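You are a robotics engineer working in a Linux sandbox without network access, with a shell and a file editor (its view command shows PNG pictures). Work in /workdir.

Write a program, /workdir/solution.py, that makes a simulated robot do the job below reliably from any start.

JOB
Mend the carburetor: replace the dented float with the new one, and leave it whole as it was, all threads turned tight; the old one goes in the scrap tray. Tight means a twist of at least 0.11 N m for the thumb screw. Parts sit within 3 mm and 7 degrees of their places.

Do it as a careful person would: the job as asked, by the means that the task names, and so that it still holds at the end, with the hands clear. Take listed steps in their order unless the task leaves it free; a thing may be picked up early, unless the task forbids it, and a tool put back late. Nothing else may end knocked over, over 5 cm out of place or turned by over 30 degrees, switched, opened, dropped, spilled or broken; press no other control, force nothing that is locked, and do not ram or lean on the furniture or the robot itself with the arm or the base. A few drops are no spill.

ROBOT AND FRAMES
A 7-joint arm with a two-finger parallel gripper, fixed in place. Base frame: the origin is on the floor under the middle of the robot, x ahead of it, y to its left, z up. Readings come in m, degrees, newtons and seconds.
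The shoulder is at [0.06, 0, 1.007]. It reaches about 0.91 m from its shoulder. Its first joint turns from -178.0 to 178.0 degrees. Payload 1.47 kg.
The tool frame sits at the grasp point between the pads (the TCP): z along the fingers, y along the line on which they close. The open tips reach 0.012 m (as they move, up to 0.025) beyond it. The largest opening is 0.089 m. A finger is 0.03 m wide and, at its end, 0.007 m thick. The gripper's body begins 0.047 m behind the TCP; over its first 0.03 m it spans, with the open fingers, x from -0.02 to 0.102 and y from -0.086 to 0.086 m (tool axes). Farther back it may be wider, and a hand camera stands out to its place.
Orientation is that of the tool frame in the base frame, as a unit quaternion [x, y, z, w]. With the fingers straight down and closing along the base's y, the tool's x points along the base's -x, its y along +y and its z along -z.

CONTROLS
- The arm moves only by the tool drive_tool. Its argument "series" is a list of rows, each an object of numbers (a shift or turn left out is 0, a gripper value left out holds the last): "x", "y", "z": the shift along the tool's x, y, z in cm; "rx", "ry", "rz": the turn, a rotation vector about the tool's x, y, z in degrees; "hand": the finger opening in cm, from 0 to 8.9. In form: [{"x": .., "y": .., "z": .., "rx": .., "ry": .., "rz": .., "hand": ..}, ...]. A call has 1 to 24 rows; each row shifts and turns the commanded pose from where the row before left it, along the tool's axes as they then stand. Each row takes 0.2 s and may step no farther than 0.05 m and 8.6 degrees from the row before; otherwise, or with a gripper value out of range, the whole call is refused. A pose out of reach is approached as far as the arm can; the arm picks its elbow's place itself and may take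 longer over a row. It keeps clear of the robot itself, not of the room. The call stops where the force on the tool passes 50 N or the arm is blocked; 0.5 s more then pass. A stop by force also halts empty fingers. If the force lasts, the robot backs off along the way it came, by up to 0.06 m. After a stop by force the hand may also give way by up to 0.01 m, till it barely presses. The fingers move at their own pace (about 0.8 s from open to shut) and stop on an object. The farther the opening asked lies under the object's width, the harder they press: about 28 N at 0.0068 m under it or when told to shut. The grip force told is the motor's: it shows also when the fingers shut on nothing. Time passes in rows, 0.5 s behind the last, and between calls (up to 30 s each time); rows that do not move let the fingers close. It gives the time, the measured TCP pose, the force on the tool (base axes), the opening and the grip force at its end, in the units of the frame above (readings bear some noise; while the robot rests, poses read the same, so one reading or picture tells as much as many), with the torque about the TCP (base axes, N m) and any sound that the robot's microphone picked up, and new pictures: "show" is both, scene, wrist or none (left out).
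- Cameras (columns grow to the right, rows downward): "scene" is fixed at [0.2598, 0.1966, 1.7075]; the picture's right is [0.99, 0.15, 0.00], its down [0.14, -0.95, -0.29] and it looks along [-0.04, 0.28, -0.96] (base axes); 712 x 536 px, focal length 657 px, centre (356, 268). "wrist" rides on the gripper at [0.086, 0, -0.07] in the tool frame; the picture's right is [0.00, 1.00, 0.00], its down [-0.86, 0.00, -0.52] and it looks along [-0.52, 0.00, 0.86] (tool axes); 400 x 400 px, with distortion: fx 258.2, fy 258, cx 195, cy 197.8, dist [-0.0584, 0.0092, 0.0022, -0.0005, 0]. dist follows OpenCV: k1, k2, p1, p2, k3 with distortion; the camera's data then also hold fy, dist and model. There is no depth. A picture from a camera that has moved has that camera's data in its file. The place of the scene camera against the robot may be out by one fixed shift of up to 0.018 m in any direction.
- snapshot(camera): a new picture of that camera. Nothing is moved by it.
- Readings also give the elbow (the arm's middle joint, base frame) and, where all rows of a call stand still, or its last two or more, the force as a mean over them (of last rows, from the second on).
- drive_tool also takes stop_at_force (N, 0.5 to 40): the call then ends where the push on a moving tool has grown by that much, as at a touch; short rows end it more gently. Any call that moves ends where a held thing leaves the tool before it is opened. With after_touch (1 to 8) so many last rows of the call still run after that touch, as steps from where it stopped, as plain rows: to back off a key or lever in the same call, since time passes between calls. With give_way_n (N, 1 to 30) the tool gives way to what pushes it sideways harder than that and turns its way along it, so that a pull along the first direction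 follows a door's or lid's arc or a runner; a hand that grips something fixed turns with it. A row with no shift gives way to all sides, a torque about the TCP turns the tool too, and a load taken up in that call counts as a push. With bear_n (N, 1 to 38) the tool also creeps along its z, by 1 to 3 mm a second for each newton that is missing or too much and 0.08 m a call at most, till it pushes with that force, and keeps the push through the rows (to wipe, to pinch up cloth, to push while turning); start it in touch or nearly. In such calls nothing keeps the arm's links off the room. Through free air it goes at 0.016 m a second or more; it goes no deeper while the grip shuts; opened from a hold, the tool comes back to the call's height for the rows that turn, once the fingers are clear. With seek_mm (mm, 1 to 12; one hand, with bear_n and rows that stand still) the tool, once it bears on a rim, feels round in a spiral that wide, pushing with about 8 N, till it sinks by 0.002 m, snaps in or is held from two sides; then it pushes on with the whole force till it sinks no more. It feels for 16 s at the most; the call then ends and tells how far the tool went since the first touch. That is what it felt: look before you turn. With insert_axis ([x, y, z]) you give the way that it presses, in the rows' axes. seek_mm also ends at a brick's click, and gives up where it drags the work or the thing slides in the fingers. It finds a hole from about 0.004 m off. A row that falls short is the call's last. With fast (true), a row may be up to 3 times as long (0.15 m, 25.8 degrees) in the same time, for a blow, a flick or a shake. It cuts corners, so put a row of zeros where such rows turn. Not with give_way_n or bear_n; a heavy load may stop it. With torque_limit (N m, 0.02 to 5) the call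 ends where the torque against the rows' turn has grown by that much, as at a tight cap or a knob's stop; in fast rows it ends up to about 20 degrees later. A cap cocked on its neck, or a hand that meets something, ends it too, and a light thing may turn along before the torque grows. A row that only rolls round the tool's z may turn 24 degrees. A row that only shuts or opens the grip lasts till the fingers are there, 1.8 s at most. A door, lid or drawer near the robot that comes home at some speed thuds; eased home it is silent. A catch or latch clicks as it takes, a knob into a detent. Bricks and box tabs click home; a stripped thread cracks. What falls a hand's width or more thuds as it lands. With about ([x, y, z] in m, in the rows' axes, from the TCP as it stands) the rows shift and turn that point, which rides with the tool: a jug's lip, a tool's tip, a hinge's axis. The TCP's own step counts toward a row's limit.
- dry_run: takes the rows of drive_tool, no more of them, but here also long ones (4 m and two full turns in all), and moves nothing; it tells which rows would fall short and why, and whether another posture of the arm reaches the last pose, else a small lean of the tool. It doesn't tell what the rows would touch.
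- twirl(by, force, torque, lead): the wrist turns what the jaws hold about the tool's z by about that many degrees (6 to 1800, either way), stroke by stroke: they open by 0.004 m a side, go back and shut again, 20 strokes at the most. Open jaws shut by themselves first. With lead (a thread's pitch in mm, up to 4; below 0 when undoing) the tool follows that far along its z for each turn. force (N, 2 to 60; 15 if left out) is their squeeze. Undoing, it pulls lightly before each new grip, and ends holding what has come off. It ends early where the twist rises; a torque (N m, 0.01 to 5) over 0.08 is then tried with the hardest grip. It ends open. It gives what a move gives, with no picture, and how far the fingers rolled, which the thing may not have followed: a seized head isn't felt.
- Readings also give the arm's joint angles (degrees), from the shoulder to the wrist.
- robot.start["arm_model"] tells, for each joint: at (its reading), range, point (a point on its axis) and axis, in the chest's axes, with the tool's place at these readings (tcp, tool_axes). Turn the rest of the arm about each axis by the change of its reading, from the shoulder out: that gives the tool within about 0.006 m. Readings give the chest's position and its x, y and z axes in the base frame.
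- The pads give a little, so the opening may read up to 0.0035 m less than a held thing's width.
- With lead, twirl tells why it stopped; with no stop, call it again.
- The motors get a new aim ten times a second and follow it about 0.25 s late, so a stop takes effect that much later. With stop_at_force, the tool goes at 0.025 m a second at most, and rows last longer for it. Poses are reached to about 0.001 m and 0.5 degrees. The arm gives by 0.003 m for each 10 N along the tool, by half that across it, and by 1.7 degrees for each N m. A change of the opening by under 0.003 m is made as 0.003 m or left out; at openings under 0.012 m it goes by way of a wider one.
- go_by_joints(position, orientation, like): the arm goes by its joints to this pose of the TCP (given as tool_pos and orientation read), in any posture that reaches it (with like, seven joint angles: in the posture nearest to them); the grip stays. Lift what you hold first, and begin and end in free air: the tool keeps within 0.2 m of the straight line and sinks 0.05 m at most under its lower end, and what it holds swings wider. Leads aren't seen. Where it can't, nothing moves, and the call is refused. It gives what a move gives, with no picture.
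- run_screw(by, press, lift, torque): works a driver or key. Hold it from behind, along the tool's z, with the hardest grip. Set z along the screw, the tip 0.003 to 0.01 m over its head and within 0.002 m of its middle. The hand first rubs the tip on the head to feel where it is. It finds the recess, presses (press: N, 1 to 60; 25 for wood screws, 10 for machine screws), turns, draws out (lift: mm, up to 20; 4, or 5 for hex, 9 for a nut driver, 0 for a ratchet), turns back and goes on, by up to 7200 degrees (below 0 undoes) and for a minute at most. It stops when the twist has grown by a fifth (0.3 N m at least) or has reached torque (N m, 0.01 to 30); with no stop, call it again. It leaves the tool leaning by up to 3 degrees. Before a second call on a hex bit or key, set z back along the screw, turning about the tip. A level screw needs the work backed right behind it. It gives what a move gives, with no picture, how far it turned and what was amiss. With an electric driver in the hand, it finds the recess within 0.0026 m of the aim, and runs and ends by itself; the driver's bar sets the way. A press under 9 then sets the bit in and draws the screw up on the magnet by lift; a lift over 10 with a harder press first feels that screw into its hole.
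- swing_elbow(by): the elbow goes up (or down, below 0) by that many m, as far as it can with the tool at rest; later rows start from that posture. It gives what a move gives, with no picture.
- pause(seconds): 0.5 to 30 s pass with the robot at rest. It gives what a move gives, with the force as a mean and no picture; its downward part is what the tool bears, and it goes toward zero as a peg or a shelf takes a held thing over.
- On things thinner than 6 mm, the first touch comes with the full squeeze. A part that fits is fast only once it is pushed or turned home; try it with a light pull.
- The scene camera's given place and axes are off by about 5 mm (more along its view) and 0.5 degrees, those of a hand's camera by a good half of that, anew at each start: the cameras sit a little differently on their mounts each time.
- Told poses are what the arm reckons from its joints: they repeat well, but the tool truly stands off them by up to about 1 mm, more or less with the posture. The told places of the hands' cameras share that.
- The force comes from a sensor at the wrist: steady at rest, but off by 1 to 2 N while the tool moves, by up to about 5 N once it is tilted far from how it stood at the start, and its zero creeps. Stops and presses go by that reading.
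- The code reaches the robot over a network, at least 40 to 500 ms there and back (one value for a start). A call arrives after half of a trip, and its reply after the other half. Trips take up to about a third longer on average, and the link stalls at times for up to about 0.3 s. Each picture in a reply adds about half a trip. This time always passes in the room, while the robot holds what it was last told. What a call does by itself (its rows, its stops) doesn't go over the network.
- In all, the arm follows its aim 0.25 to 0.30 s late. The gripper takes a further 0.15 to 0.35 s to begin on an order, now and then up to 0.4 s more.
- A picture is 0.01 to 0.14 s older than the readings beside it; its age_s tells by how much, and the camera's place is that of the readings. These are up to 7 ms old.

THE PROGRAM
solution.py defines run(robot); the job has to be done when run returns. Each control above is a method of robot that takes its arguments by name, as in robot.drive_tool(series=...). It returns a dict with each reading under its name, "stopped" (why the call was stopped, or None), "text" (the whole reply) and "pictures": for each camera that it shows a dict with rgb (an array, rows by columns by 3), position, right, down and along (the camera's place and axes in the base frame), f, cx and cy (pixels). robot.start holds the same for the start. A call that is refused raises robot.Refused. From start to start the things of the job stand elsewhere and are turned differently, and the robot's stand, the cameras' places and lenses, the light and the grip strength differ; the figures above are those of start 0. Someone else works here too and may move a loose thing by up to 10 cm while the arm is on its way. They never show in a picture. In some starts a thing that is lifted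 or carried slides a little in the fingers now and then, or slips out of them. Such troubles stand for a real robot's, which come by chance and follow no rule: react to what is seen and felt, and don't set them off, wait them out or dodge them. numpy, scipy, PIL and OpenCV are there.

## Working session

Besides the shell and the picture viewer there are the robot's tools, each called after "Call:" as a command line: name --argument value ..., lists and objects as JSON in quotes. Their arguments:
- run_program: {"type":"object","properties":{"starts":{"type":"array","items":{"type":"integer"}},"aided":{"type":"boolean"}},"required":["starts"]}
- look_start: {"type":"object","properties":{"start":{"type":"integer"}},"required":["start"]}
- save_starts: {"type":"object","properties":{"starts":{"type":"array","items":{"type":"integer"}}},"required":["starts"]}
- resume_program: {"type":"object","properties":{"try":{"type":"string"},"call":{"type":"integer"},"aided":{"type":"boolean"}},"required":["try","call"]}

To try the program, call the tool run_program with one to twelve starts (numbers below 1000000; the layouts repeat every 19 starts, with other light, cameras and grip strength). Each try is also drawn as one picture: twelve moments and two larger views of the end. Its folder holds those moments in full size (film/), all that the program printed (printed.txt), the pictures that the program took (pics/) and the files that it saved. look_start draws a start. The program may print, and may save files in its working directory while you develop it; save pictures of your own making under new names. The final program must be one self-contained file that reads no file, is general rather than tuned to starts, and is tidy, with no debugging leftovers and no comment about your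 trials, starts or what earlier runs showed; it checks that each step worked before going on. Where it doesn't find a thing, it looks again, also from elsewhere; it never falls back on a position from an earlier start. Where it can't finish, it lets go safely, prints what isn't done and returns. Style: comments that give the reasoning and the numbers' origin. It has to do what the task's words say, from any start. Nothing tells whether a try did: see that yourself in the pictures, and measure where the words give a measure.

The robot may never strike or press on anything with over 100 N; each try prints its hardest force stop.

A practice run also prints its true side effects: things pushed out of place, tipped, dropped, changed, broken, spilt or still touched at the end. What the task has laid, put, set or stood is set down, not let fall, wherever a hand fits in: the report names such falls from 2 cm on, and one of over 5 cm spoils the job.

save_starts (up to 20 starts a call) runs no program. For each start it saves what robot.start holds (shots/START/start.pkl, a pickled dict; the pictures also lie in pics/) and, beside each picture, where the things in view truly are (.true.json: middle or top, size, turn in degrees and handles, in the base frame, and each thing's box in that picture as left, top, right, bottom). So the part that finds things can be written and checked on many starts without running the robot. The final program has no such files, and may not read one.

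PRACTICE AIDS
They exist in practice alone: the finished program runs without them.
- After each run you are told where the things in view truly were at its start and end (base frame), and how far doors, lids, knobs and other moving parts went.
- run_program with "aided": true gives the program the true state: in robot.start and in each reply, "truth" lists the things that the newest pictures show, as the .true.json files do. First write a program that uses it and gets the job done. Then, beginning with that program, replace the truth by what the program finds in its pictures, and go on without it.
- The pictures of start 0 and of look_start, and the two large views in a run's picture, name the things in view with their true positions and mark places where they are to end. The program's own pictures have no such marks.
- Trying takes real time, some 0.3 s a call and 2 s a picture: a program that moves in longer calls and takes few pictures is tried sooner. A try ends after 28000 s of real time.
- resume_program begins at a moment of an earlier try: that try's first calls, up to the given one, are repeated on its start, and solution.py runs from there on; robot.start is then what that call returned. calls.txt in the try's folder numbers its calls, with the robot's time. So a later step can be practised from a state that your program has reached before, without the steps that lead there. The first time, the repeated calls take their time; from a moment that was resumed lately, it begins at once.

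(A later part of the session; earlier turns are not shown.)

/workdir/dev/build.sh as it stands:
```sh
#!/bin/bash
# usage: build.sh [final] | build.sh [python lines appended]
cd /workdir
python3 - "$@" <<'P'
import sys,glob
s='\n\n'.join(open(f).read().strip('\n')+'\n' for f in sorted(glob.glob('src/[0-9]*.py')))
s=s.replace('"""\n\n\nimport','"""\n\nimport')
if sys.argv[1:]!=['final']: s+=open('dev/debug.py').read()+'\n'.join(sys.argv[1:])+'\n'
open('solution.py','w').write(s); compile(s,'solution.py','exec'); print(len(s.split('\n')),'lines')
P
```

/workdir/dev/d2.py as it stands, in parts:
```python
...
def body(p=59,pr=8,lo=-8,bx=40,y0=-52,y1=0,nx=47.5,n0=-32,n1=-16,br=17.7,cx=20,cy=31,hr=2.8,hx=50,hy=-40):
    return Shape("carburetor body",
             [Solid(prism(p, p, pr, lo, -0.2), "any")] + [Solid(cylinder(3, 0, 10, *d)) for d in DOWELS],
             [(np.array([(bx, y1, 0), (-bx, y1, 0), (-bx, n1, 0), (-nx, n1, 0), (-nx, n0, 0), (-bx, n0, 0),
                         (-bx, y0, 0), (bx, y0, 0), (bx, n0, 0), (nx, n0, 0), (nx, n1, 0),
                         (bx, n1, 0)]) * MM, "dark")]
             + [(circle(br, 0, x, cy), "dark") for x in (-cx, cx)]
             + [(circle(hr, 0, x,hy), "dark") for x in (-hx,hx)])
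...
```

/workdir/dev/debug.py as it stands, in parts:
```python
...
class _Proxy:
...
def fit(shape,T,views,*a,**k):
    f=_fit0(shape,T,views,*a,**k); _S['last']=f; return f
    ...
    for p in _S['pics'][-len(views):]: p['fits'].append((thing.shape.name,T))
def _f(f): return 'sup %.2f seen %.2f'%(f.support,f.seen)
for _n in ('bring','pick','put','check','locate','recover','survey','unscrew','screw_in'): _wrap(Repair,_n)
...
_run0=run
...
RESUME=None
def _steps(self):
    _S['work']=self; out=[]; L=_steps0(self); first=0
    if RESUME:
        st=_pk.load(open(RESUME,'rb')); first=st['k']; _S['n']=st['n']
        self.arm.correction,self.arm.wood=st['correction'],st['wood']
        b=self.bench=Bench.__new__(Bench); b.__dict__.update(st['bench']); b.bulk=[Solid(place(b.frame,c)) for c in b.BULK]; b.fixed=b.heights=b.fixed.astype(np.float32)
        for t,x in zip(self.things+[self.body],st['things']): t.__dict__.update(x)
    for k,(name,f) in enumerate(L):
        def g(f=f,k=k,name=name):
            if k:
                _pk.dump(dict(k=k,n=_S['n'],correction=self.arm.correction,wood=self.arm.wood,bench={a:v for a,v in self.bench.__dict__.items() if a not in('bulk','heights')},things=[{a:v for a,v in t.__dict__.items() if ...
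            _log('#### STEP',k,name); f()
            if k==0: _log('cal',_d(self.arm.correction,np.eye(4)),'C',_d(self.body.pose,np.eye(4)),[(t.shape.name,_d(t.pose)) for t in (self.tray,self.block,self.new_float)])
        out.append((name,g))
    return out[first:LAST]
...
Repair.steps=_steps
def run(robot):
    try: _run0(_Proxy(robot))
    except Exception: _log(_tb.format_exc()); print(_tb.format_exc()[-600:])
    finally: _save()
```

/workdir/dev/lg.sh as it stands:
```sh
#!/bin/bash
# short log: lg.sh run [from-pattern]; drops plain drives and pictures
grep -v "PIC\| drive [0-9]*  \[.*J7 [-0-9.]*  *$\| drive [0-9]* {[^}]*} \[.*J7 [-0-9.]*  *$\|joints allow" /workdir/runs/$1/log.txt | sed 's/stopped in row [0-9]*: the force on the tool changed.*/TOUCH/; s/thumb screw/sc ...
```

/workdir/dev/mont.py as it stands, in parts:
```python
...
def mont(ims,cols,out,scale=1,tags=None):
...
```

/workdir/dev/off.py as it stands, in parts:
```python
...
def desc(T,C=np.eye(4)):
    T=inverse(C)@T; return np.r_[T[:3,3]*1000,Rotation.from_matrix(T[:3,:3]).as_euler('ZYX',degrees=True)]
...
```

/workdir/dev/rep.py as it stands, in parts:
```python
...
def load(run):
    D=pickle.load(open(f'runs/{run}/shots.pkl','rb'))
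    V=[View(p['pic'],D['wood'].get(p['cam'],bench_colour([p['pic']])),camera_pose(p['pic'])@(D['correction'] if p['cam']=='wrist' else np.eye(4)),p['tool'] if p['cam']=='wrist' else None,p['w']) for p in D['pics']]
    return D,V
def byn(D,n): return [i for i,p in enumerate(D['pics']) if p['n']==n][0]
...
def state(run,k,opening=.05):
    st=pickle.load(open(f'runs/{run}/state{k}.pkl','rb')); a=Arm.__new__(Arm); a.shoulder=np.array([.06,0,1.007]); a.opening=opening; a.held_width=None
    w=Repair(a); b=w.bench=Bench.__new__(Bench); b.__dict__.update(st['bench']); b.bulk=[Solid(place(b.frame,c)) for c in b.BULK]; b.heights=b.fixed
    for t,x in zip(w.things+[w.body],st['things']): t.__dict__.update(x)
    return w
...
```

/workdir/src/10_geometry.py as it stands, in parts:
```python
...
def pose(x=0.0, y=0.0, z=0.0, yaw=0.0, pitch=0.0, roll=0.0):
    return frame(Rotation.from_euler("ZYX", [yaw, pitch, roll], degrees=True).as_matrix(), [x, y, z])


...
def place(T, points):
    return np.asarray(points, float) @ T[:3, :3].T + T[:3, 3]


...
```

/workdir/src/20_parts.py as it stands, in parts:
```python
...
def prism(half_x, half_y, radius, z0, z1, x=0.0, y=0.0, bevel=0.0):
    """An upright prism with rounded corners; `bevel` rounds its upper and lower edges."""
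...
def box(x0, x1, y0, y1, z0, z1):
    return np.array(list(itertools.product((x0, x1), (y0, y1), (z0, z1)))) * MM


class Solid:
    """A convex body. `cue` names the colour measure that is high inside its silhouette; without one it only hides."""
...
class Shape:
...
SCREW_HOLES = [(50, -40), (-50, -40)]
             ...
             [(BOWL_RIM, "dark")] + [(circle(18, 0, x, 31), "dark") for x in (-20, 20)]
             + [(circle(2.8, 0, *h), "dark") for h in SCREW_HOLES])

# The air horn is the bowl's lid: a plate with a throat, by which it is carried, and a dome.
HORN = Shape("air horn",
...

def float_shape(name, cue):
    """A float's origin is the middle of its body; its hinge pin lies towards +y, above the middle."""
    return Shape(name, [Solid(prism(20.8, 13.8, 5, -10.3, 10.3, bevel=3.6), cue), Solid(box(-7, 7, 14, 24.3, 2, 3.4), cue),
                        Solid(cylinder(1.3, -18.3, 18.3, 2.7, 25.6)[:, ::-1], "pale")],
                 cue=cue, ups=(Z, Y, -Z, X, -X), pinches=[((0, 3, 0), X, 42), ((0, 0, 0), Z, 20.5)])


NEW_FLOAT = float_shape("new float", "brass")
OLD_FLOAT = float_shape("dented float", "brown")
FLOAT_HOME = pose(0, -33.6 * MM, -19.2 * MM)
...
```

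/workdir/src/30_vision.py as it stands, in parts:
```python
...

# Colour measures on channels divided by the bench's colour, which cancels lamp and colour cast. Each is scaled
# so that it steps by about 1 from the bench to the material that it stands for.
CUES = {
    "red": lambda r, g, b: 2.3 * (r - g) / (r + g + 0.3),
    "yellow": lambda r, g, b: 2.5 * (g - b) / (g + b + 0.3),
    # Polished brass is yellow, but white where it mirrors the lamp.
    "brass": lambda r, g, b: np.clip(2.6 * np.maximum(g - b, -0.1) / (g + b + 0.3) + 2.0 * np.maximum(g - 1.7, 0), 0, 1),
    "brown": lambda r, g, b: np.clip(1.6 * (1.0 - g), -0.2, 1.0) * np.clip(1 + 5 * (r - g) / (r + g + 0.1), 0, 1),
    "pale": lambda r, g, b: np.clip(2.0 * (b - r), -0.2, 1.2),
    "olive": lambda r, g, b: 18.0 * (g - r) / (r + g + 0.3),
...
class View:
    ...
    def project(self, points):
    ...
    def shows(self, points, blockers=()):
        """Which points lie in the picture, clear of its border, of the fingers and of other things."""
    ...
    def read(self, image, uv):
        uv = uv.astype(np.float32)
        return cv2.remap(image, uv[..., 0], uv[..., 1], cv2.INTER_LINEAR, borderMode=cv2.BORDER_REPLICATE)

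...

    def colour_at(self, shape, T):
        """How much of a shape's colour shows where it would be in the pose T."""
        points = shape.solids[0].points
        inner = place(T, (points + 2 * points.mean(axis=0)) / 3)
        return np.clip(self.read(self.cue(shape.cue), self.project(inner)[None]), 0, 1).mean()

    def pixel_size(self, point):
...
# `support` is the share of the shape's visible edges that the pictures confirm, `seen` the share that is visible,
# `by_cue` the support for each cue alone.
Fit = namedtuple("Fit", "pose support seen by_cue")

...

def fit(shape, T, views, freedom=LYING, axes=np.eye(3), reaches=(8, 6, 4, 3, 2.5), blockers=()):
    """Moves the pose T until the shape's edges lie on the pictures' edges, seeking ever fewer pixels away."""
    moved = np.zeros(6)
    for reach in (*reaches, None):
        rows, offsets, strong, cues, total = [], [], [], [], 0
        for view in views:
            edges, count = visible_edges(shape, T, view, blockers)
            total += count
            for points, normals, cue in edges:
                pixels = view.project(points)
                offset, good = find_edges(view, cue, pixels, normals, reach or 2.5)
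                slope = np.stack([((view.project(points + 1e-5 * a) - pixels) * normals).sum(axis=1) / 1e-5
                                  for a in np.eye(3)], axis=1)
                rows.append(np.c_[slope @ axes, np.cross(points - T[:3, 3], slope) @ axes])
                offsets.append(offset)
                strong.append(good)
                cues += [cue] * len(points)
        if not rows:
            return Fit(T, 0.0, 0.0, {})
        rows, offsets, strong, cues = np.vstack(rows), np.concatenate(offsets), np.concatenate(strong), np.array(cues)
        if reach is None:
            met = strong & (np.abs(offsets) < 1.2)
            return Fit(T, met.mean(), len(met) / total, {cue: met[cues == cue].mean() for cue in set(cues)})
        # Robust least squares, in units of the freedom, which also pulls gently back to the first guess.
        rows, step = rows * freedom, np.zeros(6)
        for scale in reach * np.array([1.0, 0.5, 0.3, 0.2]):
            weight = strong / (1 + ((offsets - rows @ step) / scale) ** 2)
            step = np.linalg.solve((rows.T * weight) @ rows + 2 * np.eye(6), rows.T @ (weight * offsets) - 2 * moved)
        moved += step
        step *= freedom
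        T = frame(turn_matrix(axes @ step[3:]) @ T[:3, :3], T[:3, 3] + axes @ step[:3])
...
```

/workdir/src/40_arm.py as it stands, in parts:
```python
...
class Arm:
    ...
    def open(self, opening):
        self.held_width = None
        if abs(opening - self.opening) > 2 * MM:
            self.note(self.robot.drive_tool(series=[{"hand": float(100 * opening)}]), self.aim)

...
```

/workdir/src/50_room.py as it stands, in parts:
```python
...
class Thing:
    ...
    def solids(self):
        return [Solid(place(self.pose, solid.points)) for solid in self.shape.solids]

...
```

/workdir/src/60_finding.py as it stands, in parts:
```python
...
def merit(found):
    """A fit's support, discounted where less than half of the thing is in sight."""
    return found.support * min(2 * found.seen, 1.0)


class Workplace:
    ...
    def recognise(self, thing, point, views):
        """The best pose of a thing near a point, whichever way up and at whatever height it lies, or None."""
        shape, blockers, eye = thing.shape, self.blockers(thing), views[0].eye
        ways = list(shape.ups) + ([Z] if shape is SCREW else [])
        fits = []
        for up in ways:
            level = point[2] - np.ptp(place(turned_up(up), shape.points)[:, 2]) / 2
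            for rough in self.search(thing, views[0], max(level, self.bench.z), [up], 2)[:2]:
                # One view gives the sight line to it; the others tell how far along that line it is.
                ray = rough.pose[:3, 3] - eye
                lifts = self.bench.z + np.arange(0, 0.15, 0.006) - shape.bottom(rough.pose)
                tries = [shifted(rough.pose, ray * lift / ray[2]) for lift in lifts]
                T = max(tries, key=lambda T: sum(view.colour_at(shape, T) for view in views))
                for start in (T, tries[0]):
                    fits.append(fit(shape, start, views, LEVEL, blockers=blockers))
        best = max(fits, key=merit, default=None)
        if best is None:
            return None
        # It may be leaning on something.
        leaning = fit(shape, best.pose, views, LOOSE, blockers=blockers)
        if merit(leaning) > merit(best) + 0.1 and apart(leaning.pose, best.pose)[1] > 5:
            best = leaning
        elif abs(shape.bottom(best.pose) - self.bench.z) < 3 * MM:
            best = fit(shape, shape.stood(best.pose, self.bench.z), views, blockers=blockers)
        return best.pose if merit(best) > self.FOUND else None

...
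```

View /workdir/v/m.png

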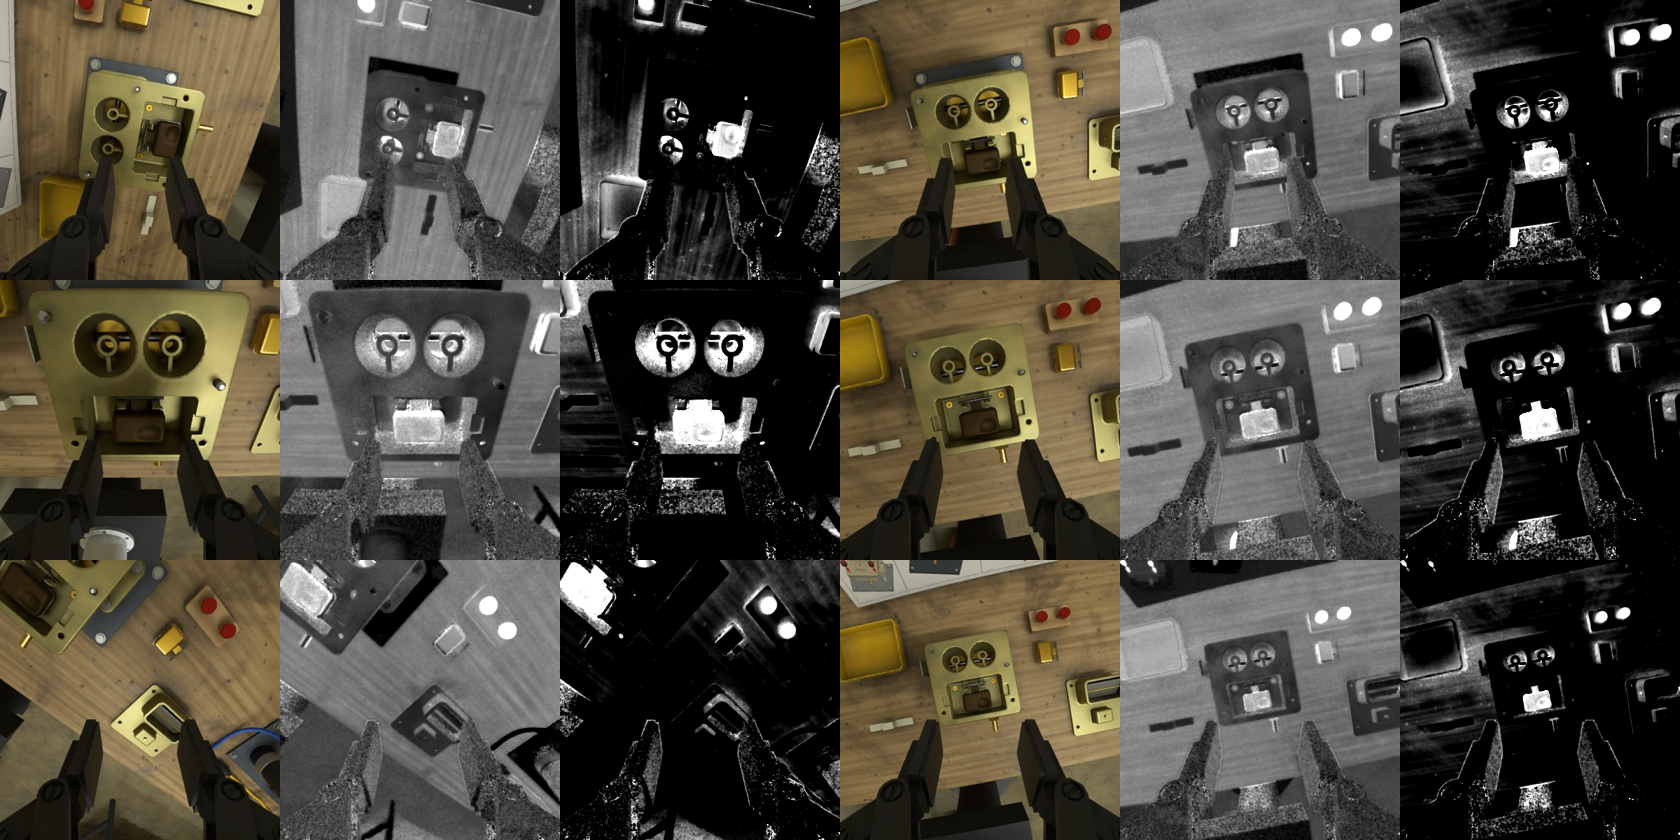

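```bash
cd /workdir; cat > dev/t10.py <<'E'
exec(open('dev/rep.py').read().split("if __name__")[0])
D,V=load('010_start1'); w=state('010_start1',5); w.old_float.pose=w.body.pose@FLOAT_HOME
def brown(r,g,b):
    rg=np.log((r+0.03)/(g+0.03)); gb=np.log((g+0.03)/(b+0.03))
    return np.clip(1.6*(1-g),0,1)*np.clip(0.6+8*rg,0,1)*np.clip(2.2-3.2*gb,0,1)*np.clip(3-8*rg,0,1)
def brown2(r,g,b):
    rg=np.log((r+0.03)/(g+0.03)); gb=np.log((g+0.03)/(b+0.03))
    return np.clip(1.6*(1-g),0,1)*np.exp(-0.5*((rg-0.1)/0.08)**2-0.5*((gb-0.25)/0.2)**2)
ims=[]
ns=(140,142,144,154,156,158,160,162)
for nm,f,cue in (('b1',brown,'brown'),('b2',brown2,'brown'),('any',brown2,'any')):
    CUES['brown']=f; sh=float_shape('x',cue); sh.cue='brown'
    out=[]
    for n in ns:
        v=V[byn(D,n)]; v.cues={}
        F=fit(sh,w.old_float.pose,[v],blockers=w.bench.bulk); out.append('%.2f/%.2f'%(F.support,v.colour_at(sh,F.pose))+str(desc(F.pose,D['C'])[[0,1,3]].round(1)))
        if nm=='b2': ims+=[np.dstack([np.clip(255*v.cue('brown'),0,255).astype(np.uint8)]*3)]
    print(nm,*out)
mont(ims,4,'v/m.png',1)
E
python3 dev/t10.py
```

```text
b1 0.85/0.86[ -1.8 -33.8  -1.2] 0.78/0.90[ -0.2 -34.    0.7] 0.84/0.97[  0.4 -34.1  -1.1] 0.61/0.94[ -0.5 -33.9  -0. ] 0.80/0.97[ -0.9 -33.5   0.7] 0.70/0.86[ -0.2 -34.4  -2.6] 0.82/0.83[ -1.7 -34.5  -1.5] 0.89/0.88[ -1.1 -33.6  -0.2]
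b2 0.82/0.81[ -1.9 -33.8  -1.2] 0.70/0.84[ -0.3 -34.    0.6] 0.74/0.92[  0.3 -34.2  -1. ] 0.56/0.85[ -0.4 -33.9  -0.2] 0.72/0.83[ -1.2 -33.6   0.8] 0.60/0.71[ -2.4 -34.6  -2. ] 0.82/0.68[ -1.3 -34.5  -1.1] 0.70/0.83[  2.  -33.4   0.9]
any 0.84/0.81[ -1.5 -34.1  -0.5] 0.86/0.84[ -0.2 -34.    0.9] 0.80/0.91[  1.  -34.2  -1.7] 0.80/0.83[ -0.1 -33.7   0.3] 0.86/0.83[ -0.2 -33.9   0.4] 0.68/0.74[ -0.7 -34.8  -1.3] 0.85/0.67[ -0.3 -34.5  -2. ] 0.94/0.82[ -0.3 -33.6  -0.8]
```

View /workdir/v/m.png

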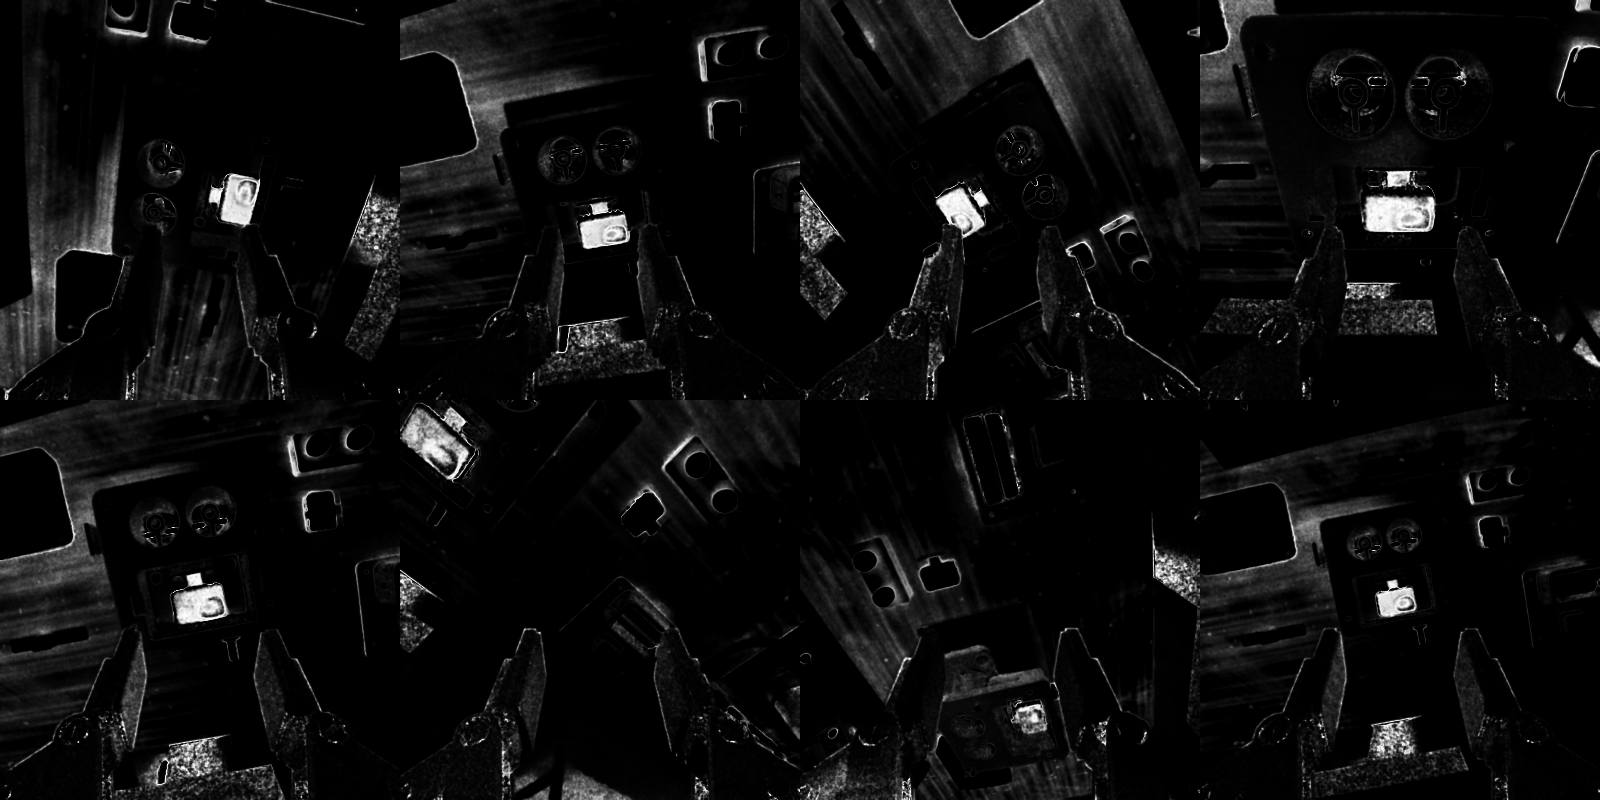

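```bash
cd /workdir; python3 - <<'E'
import re
def sub(f,a,b,n=1):
    s=open(f).read(); assert a in s,(f,a); open(f,'w').write(s.replace(a,b) if n==0 else s.replace(a,b,n))
sub('src/30_vision.py','''    "brown": lambda r, g, b: np.clip(1.6 * (1.0 - g), -0.2, 1.0) * np.clip(1 + 5 * (r - g) / (r + g + 0.1), 0, 1),
''','''    "brown": brownness,
''')
sub('src/30_vision.py','''# Colour measures on channels''','''def brownness(r, g, b):
    """Dark and a little redder than the bench, but neither as red as a screw nor as yellow as the bowl's shadows."""
    red, yellow = np.log((r + 0.03) / (g + 0.03)), np.log((g + 0.03) / (b + 0.03))
    return np.prod(np.clip([1.6 * (1 - g), 0.6 + 8 * red, 3 - 8 * red, 2.2 - 3.2 * yellow], 0, 1), axis=0)


# Colour measures on channels''')
sub('src/20_parts.py','''def float_shape(name, cue):''','''def float_shape(name, cue, edges):''')
sub('src/20_parts.py','''    return Shape(name, [Solid(prism(20.8, 13.8, 5, -10.3, 10.3, bevel=3.6), cue), Solid(box(-7, 7, 14, 24.3, 2, 3.4), cue),
''','''    return Shape(name, [Solid(prism(20.8, 13.8, 5, -10.3, 10.3, bevel=3.6), edges),
                        Solid(box(-7, 7, 14, 24.3, 2, 3.4), edges),
''')
sub('src/20_parts.py','''"new float", "brass")''','''"new float", "brass", "brass")''')
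sub('src/20_parts.py','''"dented float", "brown")''','''"dented float", "brown", "any")''')
sub('src/30_vision.py','''    def colour_at(self, shape, T):
        """How much of a shape's colour shows where it would be in the pose T."""
        points = shape.solids[0].points
        inner = place(T, (points + 2 * points.mean(axis=0)) / 3)
        return np.clip(self.read(self.cue(shape.cue), self.project(inner)[None]), 0, 1).mean()
''','''    def colours(self, shape, T, blockers=()):
        """How much of a shape's colour shows at the visible ones of some points well inside it."""
        points = shape.solids[0].points
        inner = place(T, (2 * points + points.mean(axis=0)) / 3)
        amounts = self.read(self.cue(shape.cue), self.project(inner)[None])[0]
        return np.clip(amounts, 0, 1)[self.shows(inner, blockers)]
''')
sub('src/30_vision.py','''# `by_cue` the support for each cue alone.
Fit = namedtuple("Fit", "pose support seen by_cue")''','''# `colour` how much of the shape's colour shows inside them.
Fit = namedtuple("Fit", "pose support seen colour")''')
sub('src/30_vision.py','''rows, offsets, strong, cues, total = [], [], [], [], 0''','''rows, offsets, strong, total = [], [], [], 0''')
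sub('src/30_vision.py','''                cues += [cue] * len(points)
''','')
sub('src/30_vision.py','''Fit(T, 0.0, 0.0, {})''','''Fit(T, 0.0, 0.0, 0.0)''')
sub('src/30_vision.py','''        rows, offsets, strong, cues = np.vstack(rows), np.concatenate(offsets), np.concatenate(strong), np.array(cues)
''','''        rows, offsets, strong = np.vstack(rows), np.concatenate(offsets), np.concatenate(strong)
''')
sub('src/30_vision.py','''            return Fit(T, met.mean(), len(met) / total, {cue: met[cues == cue].mean() for cue in set(cues)})''','''            return Fit(T, met.mean(), len(met) / total, colour_seen(shape, T, views, blockers))''')
sub('src/30_vision.py','''def fit(shape, T, views''','''def colour_seen(shape, T, views, blockers=()):
    amounts = np.concatenate([view.colours(shape, T, blockers) for view in views])
    return amounts.sum() / max(len(amounts), 1)


def fit(shape, T, views''')
sub('src/20_parts.py','''for h in SCREW_HOLES])

# The air''','''for h in SCREW_HOLES], cue="olive")

# The air''')
sub('src/60_finding.py','''    """A fit's support, discounted where less than half of the thing is in sight."""
    return found.support * min(2 * found.seen, 1.0)''','''    """A fit's support, discounted where less than half of the thing is in sight or its colour is missing."""
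    return found.support * min(2 * found.seen, 1.0) * min(4 * found.colour, 1.0)''')
sub('src/60_finding.py','''sum(view.colour_at(shape, T) for view in views))''','''colour_seen(shape, T, views))''')
sub('dev/debug.py',"""'sup %.2f seen %.2f'%(f.support,f.seen)""","""'sup %.2f seen %.2f col %.2f'%(f.support,f.seen,f.colour)""")
E
cat > dev/sub.py <<'E'
def sub(f,a,b,n=1):
    f='/workdir/'+f; s=open(f).read(); assert a in s,(f,a[:80]); open(f,'w').write(s.replace(a,b) if n==0 else s.replace(a,b,n))
E
dev/build.sh "RESUME='/workdir/runs/010_start1/state5.pkl'"; python3 -c "
import pickle;print(pickle.load(open('runs/010_start1/state5.pkl','rb'))['n'])"; sed -n '134,142p' runs/010_start1/calls.txt | cut -c1-150
```

```text
1621 lines
138
134 533.8 s drive_tool
135 536.1 s drive_tool
136 536.2 s snapshot
137 540.4 s drive_tool
138 540.5 s snapshot
139 545.5 s drive_tool
140 545.5 s snapshot
141 548.2 s drive_tool
142 548.3 s snapshot
```

```bash
cd /workdir; python3 - <<'E'
exec(open('dev/sub.py').read())
sub('dev/debug.py','''def run(robot):
    try: _run0(_Proxy(robot))''','''def run(robot):
    P=_Proxy(robot)
    if RESUME:
        P.start=dict(robot.start)
        if 'tool_pos' not in P.start: P.start.update(robot.pause(seconds=0.5)); _S['extra']=1
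        if 'arm_model' not in P.start: P.start['arm_model']={'point':[[0.06,0,0]]}
    try: _run0(P)''')
sub('dev/debug.py',"_S['n']=st['n']","_S['n']=st['n']+_S.get('extra',0)")
E
dev/build.sh "RESUME='/workdir/runs/010_start1/state5.pkl'"; python3 -c "
import pickle,glob;s=pickle.load(open('shots/1/start.pkl','rb'));print(s['arm_model']['point'][:2],s['chest position'],s['chest axes'])"
```

```text
1626 lines
[[0.06, 0.0, 0.0], [0.06, 0.0, 0.0]] [0.0, 0.0, 1.0071] [[1.0, 0.0004, 0.0], [-0.0004, 1.0, 0.0], [0.0, 0.0, 1.0]]
```

Call:
resume_program --try "010_start1" --call 138 --aided true

```text
start 1: the program ran to its end; ended at 826 s after 237 calls; force stops 1, the hardest at 76 N; side effects: none; picture: runs/011_start1/film.png
truly, at the start (base frame, m): new float middle [0.496, -0.225, 0.73], turned 178.0 degrees; air horn middle [0.466, -0.07, 0.854], turned -90.0 degrees; thumb screw middle [0.426, -0.02, 0.843], turned -90.0 degrees; thumb screw middle [0.426, -0.12, 0.843], turned -90.0 degrees; scrap top [0.563, 0.122, 0.724], turned -90.0 degrees; screw block middle [0.56, -0.24, 0.729], turned -90.0 degrees; scrap tray middle [0.563, 0.122, 0.734], turned -90.0 degrees; leaflet middle [0.765, -0.072, 0.853], turned -87.0 degrees
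truly, at the end (base frame, m): new float middle [0.439, -0.072, 0.816], turned -90.0 degrees; bowl baffle middle [0.411, 0.114, 0.731], turned -90.0 degrees; air horn middle [0.373, -0.316, 0.739], turned -90.0 degrees; thumb screw middle [0.561, -0.218, 0.74], turned 76.0 degrees; thumb screw middle [0.561, -0.263, 0.74], turned 121.0 degrees; dented float middle [0.563, 0.129, 0.734], turned 2.0 degrees; scrap top [0.563, 0.122, 0.724], turned -90.0 degrees; screw block middle [0.56, -0.24, 0.729], turned -90.0 degrees; scrap tray middle [0.563, 0.122, 0.734], turned -90.0 degrees; leaflet middle [0.765, -0.072, 0.853], turned -87.0 degrees; coil lead middle [0.492, -0.474, 0.816]
Stopped: there is no room to take the new float. Not done: fit the new float; put the baffle back; put the air horn back; tighten the first screw; tighten the second screw.
```

```bash
cd /workdir; W=220 dev/lg.sh 011_start1 | head -90
```

```text
 138 0 #### STEP 5 put the dented float in the tray
 144 550.8 = refit carburetor body True [0 0.1 0.1 | -0 0 0] sup 0.92 seen 0.82 col 0.58 
 144 550.8 = refit dented float True [-0.1 -33.9 -19.1 | 0.1 0 0] sup 0.82 seen 0.94 col 0.88 T [-1. 0.5 0.8] yaw -0 tilt 0 
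 144 550.8 > bring dented float Bin
 144 550.8 > locate scrap tray
 146 553.5 = search scrap tray [-191.4 99.7 -111 | -179.4 0 0]0.85 [13.5 26.1 -111 | 179.7 0 0]0.00 cpu 0.8
 151 563.7 = search scrap tray [-191.4 99.7 -111 | -179.4 0 0]0.85 [13.5 26.1 -111 | 179.7 0 0]0.00 cpu 0.7
 151 563.7 = recognise scrap tray [-192.7 100.2 -115 | -179.5 -0 0] sup 0.72 seen 0.83 col 0.61 cpu 1
 151 563.7 = plan dented float Bin grip [0 3 15.9 | 90 0 180] cost 0+5 tool [-0.1 -30.9 -3.2 | 90.1 -0 -180] open 0.05 -> Bin cpu 0.8
 151 563.7 > pick dented float
 154 569.3 = refit dented float True [-0.3 -33.6 -19.1 | 0.3 0 0] sup 0.82 seen 0.78 col 0.73 T [-0.9 0.2 0.8] yaw -0 tilt 0 
 155 570.7 drive 2 [0.5 -29.2 15 | 90.2 0 179.9] F [0.3, -0.4, 0.4] w 0.0499 J7 -7.1 stopped in row 2: the force on the tool passed its limit at 76 N (the readings are from af {'stops so far': '1, the hardest at 76 N', '
 155 570.7 !! pick dented float Trouble the arm did not arrive: stopped in row 2: the force on the tool passed its limit at 76 N (the readings are from after the stop); the commanded pose is now the measured one
 155 570.7 > recover dented float
 156 571.8 drive 2 {'stop_at_force': 14} [0.3 -29.7 22.6 | 90.2 -0.1 180] F [0, -0.4, 0.7] w 0.0499 J7 -6.7 {'stops so far': '1, the hardest at 76 N'}
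 156 571.8 = plan dented float Bin grip [0 3 15.9 | 90 0 180] cost 0+5 tool [-0.3 -30.6 -3.2 | 90.3 -0 -180] open 0.05 -> Bin 
 156 571.8 > pick dented float
 157 572.9 drive 1 [0.3 -30.6 46.7 | 90.2 -0.1 179.9] F [-0.2, -0.2, 0.7] w 0.0499 J7 -5.1 {'stops so far': '1, the hardest at 76 N'}
 158 572.9 = refit dented float True [-0.2 -33.4 -19.1 | 0.3 0 0] sup 0.78 seen 0.78 col 0.82 T [-0.9 0.1 0.8] yaw -0 tilt 0 
 159 574.1 drive 2 [-0.7 -30.2 5.1 | 90.2 0.2 -180] F [0, -0.2, 0.9] w 0.0499 J7 -8 {'stops so far': '1, the hardest at 76 N'}
 160 575.1 drive 2 {'stop_at_force': 5} [-0.7 -30.4 -3.4 | 90.2 0.2 -180] F [0, -0.3, 0.8] w 0.0499 J7 -8.7 {'stops so far': '1, the hardest at 76 N'}
 161 575.1 = refit dented float True [0.1 -34.1 -19.1 | 1.6 0 0] sup 0.80 seen 0.49 col 0.39 T [-1.1 0.7 0.8] yaw -0 tilt 0 
 162 577.2 drive 1 [-0.7 -30.4 -3.2 | 90.2 0.2 -180] F [0.1, 0, 0.8] w 0.042 J7 -8.6 {'stops so far': '1, the hardest at 76 N'}
 163 578.3 drive 2 {'stop_at_force': 14} [-0.9 -30.7 3 | 90.2 0.1 -180] F [-0.1, 0, 0.3] w 0.042 J7 -8 {'stops so far': '1, the hardest at 76 N'}
 163 578.3 > put Bin
 164 579.5 drive 2 [0 -30.6 46.3 | 90.2 0.2 -180] F [0.2, -0.1, 0.4] w 0.042 J7 -5.4 {'stops so far': '1, the hardest at 76 N'}
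 165 582.5 drive 12 [-196.4 100.5 45.7 | -179 -0.3 -179.8] F [-0.1, -0.2, 0.5] w 0.042 J7 -81.3 {'stops so far': '1, the hardest at 76 N'}
 166 583.9 drive 4 [-196.6 100 -45.1 | -179.2 0.2 -180] F [0.2, 0, 0.3] w 0.042 J7 -84.1 {'stops so far': '1, the hardest at 76 N'}
 167 583.9 = regard [-3.4 0 15.4 | 90 -0 -178.9] taken [-3.6 0 16 | 90 0 -180] sup 0.47 seen 0.74 col 0.18 T [-1.8 -0.7 1. ] yaw 91 tilt 0 
 167 583.9 = refit scrap tray True [-192 98.3 -115 | -179.5 -0 0] sup 0.90 seen 0.62 col 0.69 T [-0.5 -0.1 0.6] yaw -0 tilt 0 
 168 585.2 drive 2 [-196.2 98.7 -73.3 | -179.1 0.9 179.6] F [0.3, 0.1, 0.3] w 0.042 J7 -84 {'stops so far': '1, the hardest at 76 N'}
 169 586.2 drive 2 {'stop_at_force': 5} [-196 98 -79.8 | -179.2 0.9 179.8] F [0.2, 0, 0.7] w 0.042 J7 -84.2 {'stops so far': '1, the hardest at 76 N'}
 170 586.2 = regard [-3.6 0.2 15.3 | 90 -0 -177.7] taken [-3.6 0 16 | 90 0 -180] sup 0.61 seen 0.80 col 0.14 T [-1.8 -0. 0.5] yaw 91 tilt 1 
 170 586.2 = refit scrap tray True [-192 98.3 -115 | -179.4 -0 0] sup 0.63 seen 0.71 col 0.63 T [-0.5 -0.2 0.6] yaw -0 tilt 0 
 171 587.2 drive 1 {'stop_at_force': 8} [-195.7 97.9 -79.7 | -179.2 2.6 -180] F [0.4, -0.1, 0.3] w 0.042 J7 -82.2 {'stops so far': '1, the hardest at 76 N'}
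 172 589.3 drive 9 {'stop_at_force': 3} [-196.3 98.3 -84.8 | -179.2 2.5 -179.9] F [-0.1, -0.1, 0.9] w 0.042 J7 -82.3 TOUCH
 173 590.5 drive 1 [-196.3 98.3 -84.8 | -178.6 2.5 -179.9] F [0.4, -0.4, 0.7] w 0.054 J7 -82.7 {'stops so far': '1, the hardest at 76 N'}
 174 592.1 drive 5 {'stop_at_force': 14} [-196.5 98 -64.7 | -178.6 2.5 -179.9] F [0, -0.3, 0.3] w 0.054 J7 -82 {'stops so far': '1, the hardest at 76 N'}
 174 592.1 > check dented float Bin
 175 593.3 drive 2 [-195.5 97.9 -16.4 | -178.6 2.6 -180] F [0.1, 0, 0.5] w 0.054 J7 -80.6 {'stops so far': '1, the hardest at 76 N'}
 176 594.9 drive 4 [-188.9 96 -16.5 | 169.2 -12 -180] F [0.2, -0.5, 0.9] w 0.054 J7 -88.1 {'stops so far': '1, the hardest at 76 N'}
 178 596.6 drive 4 [-187.3 95.2 112.9 | 169.1 -12.2 179.9] F [0.2, -0.5, 0.3] w 0.054 J7 -79.3 {'stops so far': '1, the hardest at 76 N'}
 179 600.6 drive 17 [-206.4 91.6 114 | 39 -11.9 -179.7] F [0.2, -0.2, 0.4] w 0.054 J7 76.3 {'stops so far': '1, the hardest at 76 N'}
 180 602 drive 4 [-206.4 92 -15.4 | 39 -11.8 -179.9] F [0.3, -0.3, 0.4] w 0.054 J7 77.5 {'stops so far': '1, the hardest at 76 N'}
 181 602 = refit scrap tray True [-192.8 99.7 -115 | -179.5 -0 0] sup 0.76 seen 0.83 col 0.55 T [ 0.3 -1.5 0.6] yaw -0 tilt 0 
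 181 602 = refit dented float True [-191.5 98.3 -100.9 | 91.7 0 0] sup 0.80 seen 1.00 col 0.78 T [-1.5 0.1 0.6] yaw 92 tilt 0 
 181 602 #### STEP 6 fit the new float
 181 602 > bring new float Seat
 181 602 > locate new float
 182 603.3 drive 2 [-206 91.6 49.7 | 39 -11.8 -179.7] F [0, -0.1, 0.4] w 0.054 J7 76.6 {'stops so far': '1, the hardest at 76 N'}
 183 606.8 drive 10 [146.2 11.5 48.8 | 61.9 -25.2 -179.8] F [0.3, 0.2, 0.5] w 0.054 J7 11.3 {'stops so far': '1, the hardest at 76 N'}
 184 607.6 drive 1 [146.7 10.3 24.1 | 62.1 -24.8 -179.8] F [0.1, 0.4, 0.1] w 0.054 J7 0.9 {'stops so far': '1, the hardest at 76 N'}
 185 607.6 = search new float [148.3 29.4 -104.4 | -91 -0 0]0.92 [232.6 -42.4 -100.9 | 179.9 0 90]0.88 cpu 2.3
 186 613.1 drive 12 [145.3 38.8 7.7 | 137.5 -4.9 179.8] F [-0.1, -0.6, 0.4] w 0.054 J7 -91.7 {'stops so far': '1, the hardest at 76 N'}
 188 618.5 drive 19 [168.2 26.8 7.4 | -12.6 -4.9 -180] F [0, 0.1, 0.7] w 0.054 J7 48.3 {'stops so far': '1, the hardest at 76 N'}
 189 618.5 = search new float [148.3 29.4 -104.4 | -91 -0 0]0.92 [148.4 29.4 -104.4 | 89.8 0 -0]0.56 cpu 1
 189 618.5 = search new float [230.6 -42.6 -101.2 | 179.9 0 90]0.89 [234.4 -42.6 -101.2 | 179.8 0 90]0.87 cpu 1.3
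 189 618.5 = search new float [148.5 29.3 -104.4 | 88.8 0 180]0.90 [148.4 29.5 -104.4 | -90.1 -0 -180]0.56 cpu 1.8
 189 618.5 = search new float [148.2 39.8 -94.2 | 92.9 -90 -178.1]0.39 [148.4 36.9 -94.2 | 93 -90 86.6]0.39 cpu 1.6
 189 618.5 = search new float [151.4 39.8 -94.2 | -87.4 90 7.2]0.39 [148.4 36.9 -94.2 | -87.1 90 -87.6]0.32 cpu 1.6
 189 618.5 = recognise new float [148.8 29.2 -104.7 | -91.3 -0 0] sup 0.81 seen 1.00 col 0.90 cpu 9.1
 189 618.5 = plan new float Seat grip [0 3 15.9 | 90 0 180] cost 0+3 tool [151.8 29.1 -88.8 | -1.3 -0 180] open 0.054 -> Seat cpu 0.7
 189 618.5 > pick new float
 190 629.8 drive 3 [152.3 29.1 -37.9 | -1.1 -0 179.8] F [0.2, -0.6, 1] w 0.054 J7 33.7 {'stops so far': '1, the hardest at 76 N'}
 191 629.8 = refit new float True [148.5 29.2 -104.7 | -92.3 -0 0] sup 0.78 seen 1.00 col 0.98 T [-0.9 0.4 0.3] yaw -92 tilt 0 
 192 630.8 drive 1 [151.8 28.9 -71.6 | -2.2 -0 179.8] F [0.1, -0.5, 0.5] w 0.054 J7 32.1 {'stops so far': '1, the hardest at 76 N'}
 193 632.4 drive 5 {'stop_at_force': 5} [151.8 28.8 -88.3 | -2.2 -0 179.8] F [-0.1, -0.3, 0.8] w 0.054 J7 30.9 {'stops so far': '1, the hardest at 76 N'}
 194 632.4 = refit new float True [149 28.8 -104.7 | -93.3 -0 0] sup 0.65 seen 1.00 col 0.92 T [-1.4 0.9 0.3] yaw -92 tilt 0 
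 195 634.5 drive 1 [151.9 29 -88.2 | -2.4 -0 179.8] F [0, -0.2, 3.3] w 0.042 J7 31.1 {'stops so far': '1, the hardest at 76 N'}
 196 635.8 drive 3 {'stop_at_force': 14} [151.4 28.6 -80.3 | -2.4 -0 179.8] F [0.1, -0.2, 0.2] w 0.042 J7 31.8 {'stops so far': '1, the hardest at 76 N'}
 196 635.8 > put Seat
 197 637.8 drive 6 [151.5 28.1 52.2 | -2.4 0 -179.8] F [0, -0.7, -0.1] w 0.042 J7 42.1 {'stops so far': '1, the hardest at 76 N'}
 198 640.8 drive 12 [0.3 -30.9 51.8 | 89.9 -0.1 179.8] F [0.2, -0.6, 0.6] w 0.042 J7 -29.4 {'stops so far': '1, the hardest at 76 N'}
 199 641.6 drive 1 [0 -30.5 46.5 | 89.8 -0.1 179.9] F [0, -0.1, 0.6] w 0.042 J7 -29 {'stops so far': '1, the hardest at 76 N'}
 200 641.6 = regard [-2.9 0.9 16.2 | 90 -0 -177.7] taken [-2.8 0 16.5 | 90 0 -180] sup 0.05 seen 0.78 col 0.78 T [-1.1 -1.1 -0. ] yaw -0 tilt 0 
 201 642.9 drive 2 [-1.3 -29.8 7.7 | 89.8 2.4 179.8] F [0.1, -0.2, 0.5] w 0.042 J7 -21.8 {'stops so far': '1, the hardest at 76 N'}
 202 643.9 drive 2 {'stop_at_force': 5} [-1.5 -30.1 11.7 | 90.3 2.3 -179.6] F [0.3, -0.3, 0.3] w 0.042 J7 -23.6 {'stops so far': '1, the hardest at 76 N'}
 203 643.9 = regard [-3 1 15.6 | 90 0 -177.5] taken [-2.8 0 16.5 | 90 0 -180] sup 0.12 seen 0.81 col 0.59 T [-0.6 -0.7 0.3] yaw -0 tilt 2 
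 204 644.8 drive 1 {'stop_at_force': 8} [-1.5 -30.1 11.6 | 90.3 2.3 -179.6] F [0.6, -0.3, 0.5] w 0.042 J7 -23.6 {'stops so far': '1, the hardest at 76 N'}
 205 648.2 drive 17 {'stop_at_force': 3} [-1.3 -29.1 -1.5 | 90.2 2.4 179.9] F [-0.2, 0, 1] w 0.042 J7 -18.7 TOUCH
 206 648.2 = regard [-3 1 15.6 | 90 0 -177.5] taken [-2.8 0 16.5 | 90 0 -180] sup 0.00 seen 0.77 col 0.59 T [-0.9 -0.6 -0.5] yaw -0 tilt 2 
 207 649.2 drive 1 {'stop_at_force': 12} [-1.2 -29 1.6 | 90.2 2.4 179.9] F [0.4, -0.3, 0.3] w 0.042 J7 -19.6 {'stops so far': '1, the hardest at 76 N'}
 208 650.2 drive 2 {'stop_at_force': 8} [-1.6 -29.5 7.9 | 89.7 2.8 -179.5] F [-0.1, 0, 0.7] w 0.042 J7 -21 {'stops so far': '1, the hardest at 76 N'}
 209 652.8 drive 14 {'stop_at_force': 3} [-1.7 -29.2 -1.1 | 89.9 2.5 -180] F [4.8, -0.7, -0.7] w 0.042 J7 -18.8 TOUCH
 210 652.8 = regard [-3 1 15.6 | 90 0 -177.5] taken [-2.8 0 16.5 | 90 0 -180] sup 0.01 seen 0.74 col 0.72 T [-1.5 -0.5 0.1] yaw -0 tilt 2 
 211 653.8 drive 1 {'stop_at_force': 12} [-1.5 -29.2 2.3 | 90 2.4 179.9] F [4.9, -0.3, -1.1] w 0.042 J7 -20.1 {'stops so far': '1, the hardest at 76 N'}
 212 654.8 drive 2 {'stop_at_force': 8} [0.4 -31.2 8.4 | 89.9 2.5 -180] F [0.3, -0.3, 0.5] w 0.042 J7 -22 {'stops so far': '1, the hardest at 76 N'}
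 213 656.8 drive 14 {'stop_at_force': 3} [0 -29.9 4.3 | 90 2.4 -180] F [1.7, 0.1, 1.2] w 0.042 J7 -21 TOUCH
 214 656.8 = regard [-3.1 1.1 14.5 | 90 -0 -177.7] taken [-2.8 0 16.5 | 90 0 -180] sup 0.02 seen 0.73 col 0.78 T [-1.3 -0.9 -1.3] yaw -0 tilt 2 
 215 657.8 drive 1 {'stop_at_force': 12} [0.6 -31.1 6.8 | 89.9 2.6 179.9] F [0.2, -0.1, 0.4] w 0.042 J7 -21.7 {'stops so far': '1, the hardest at 76 N'}
```

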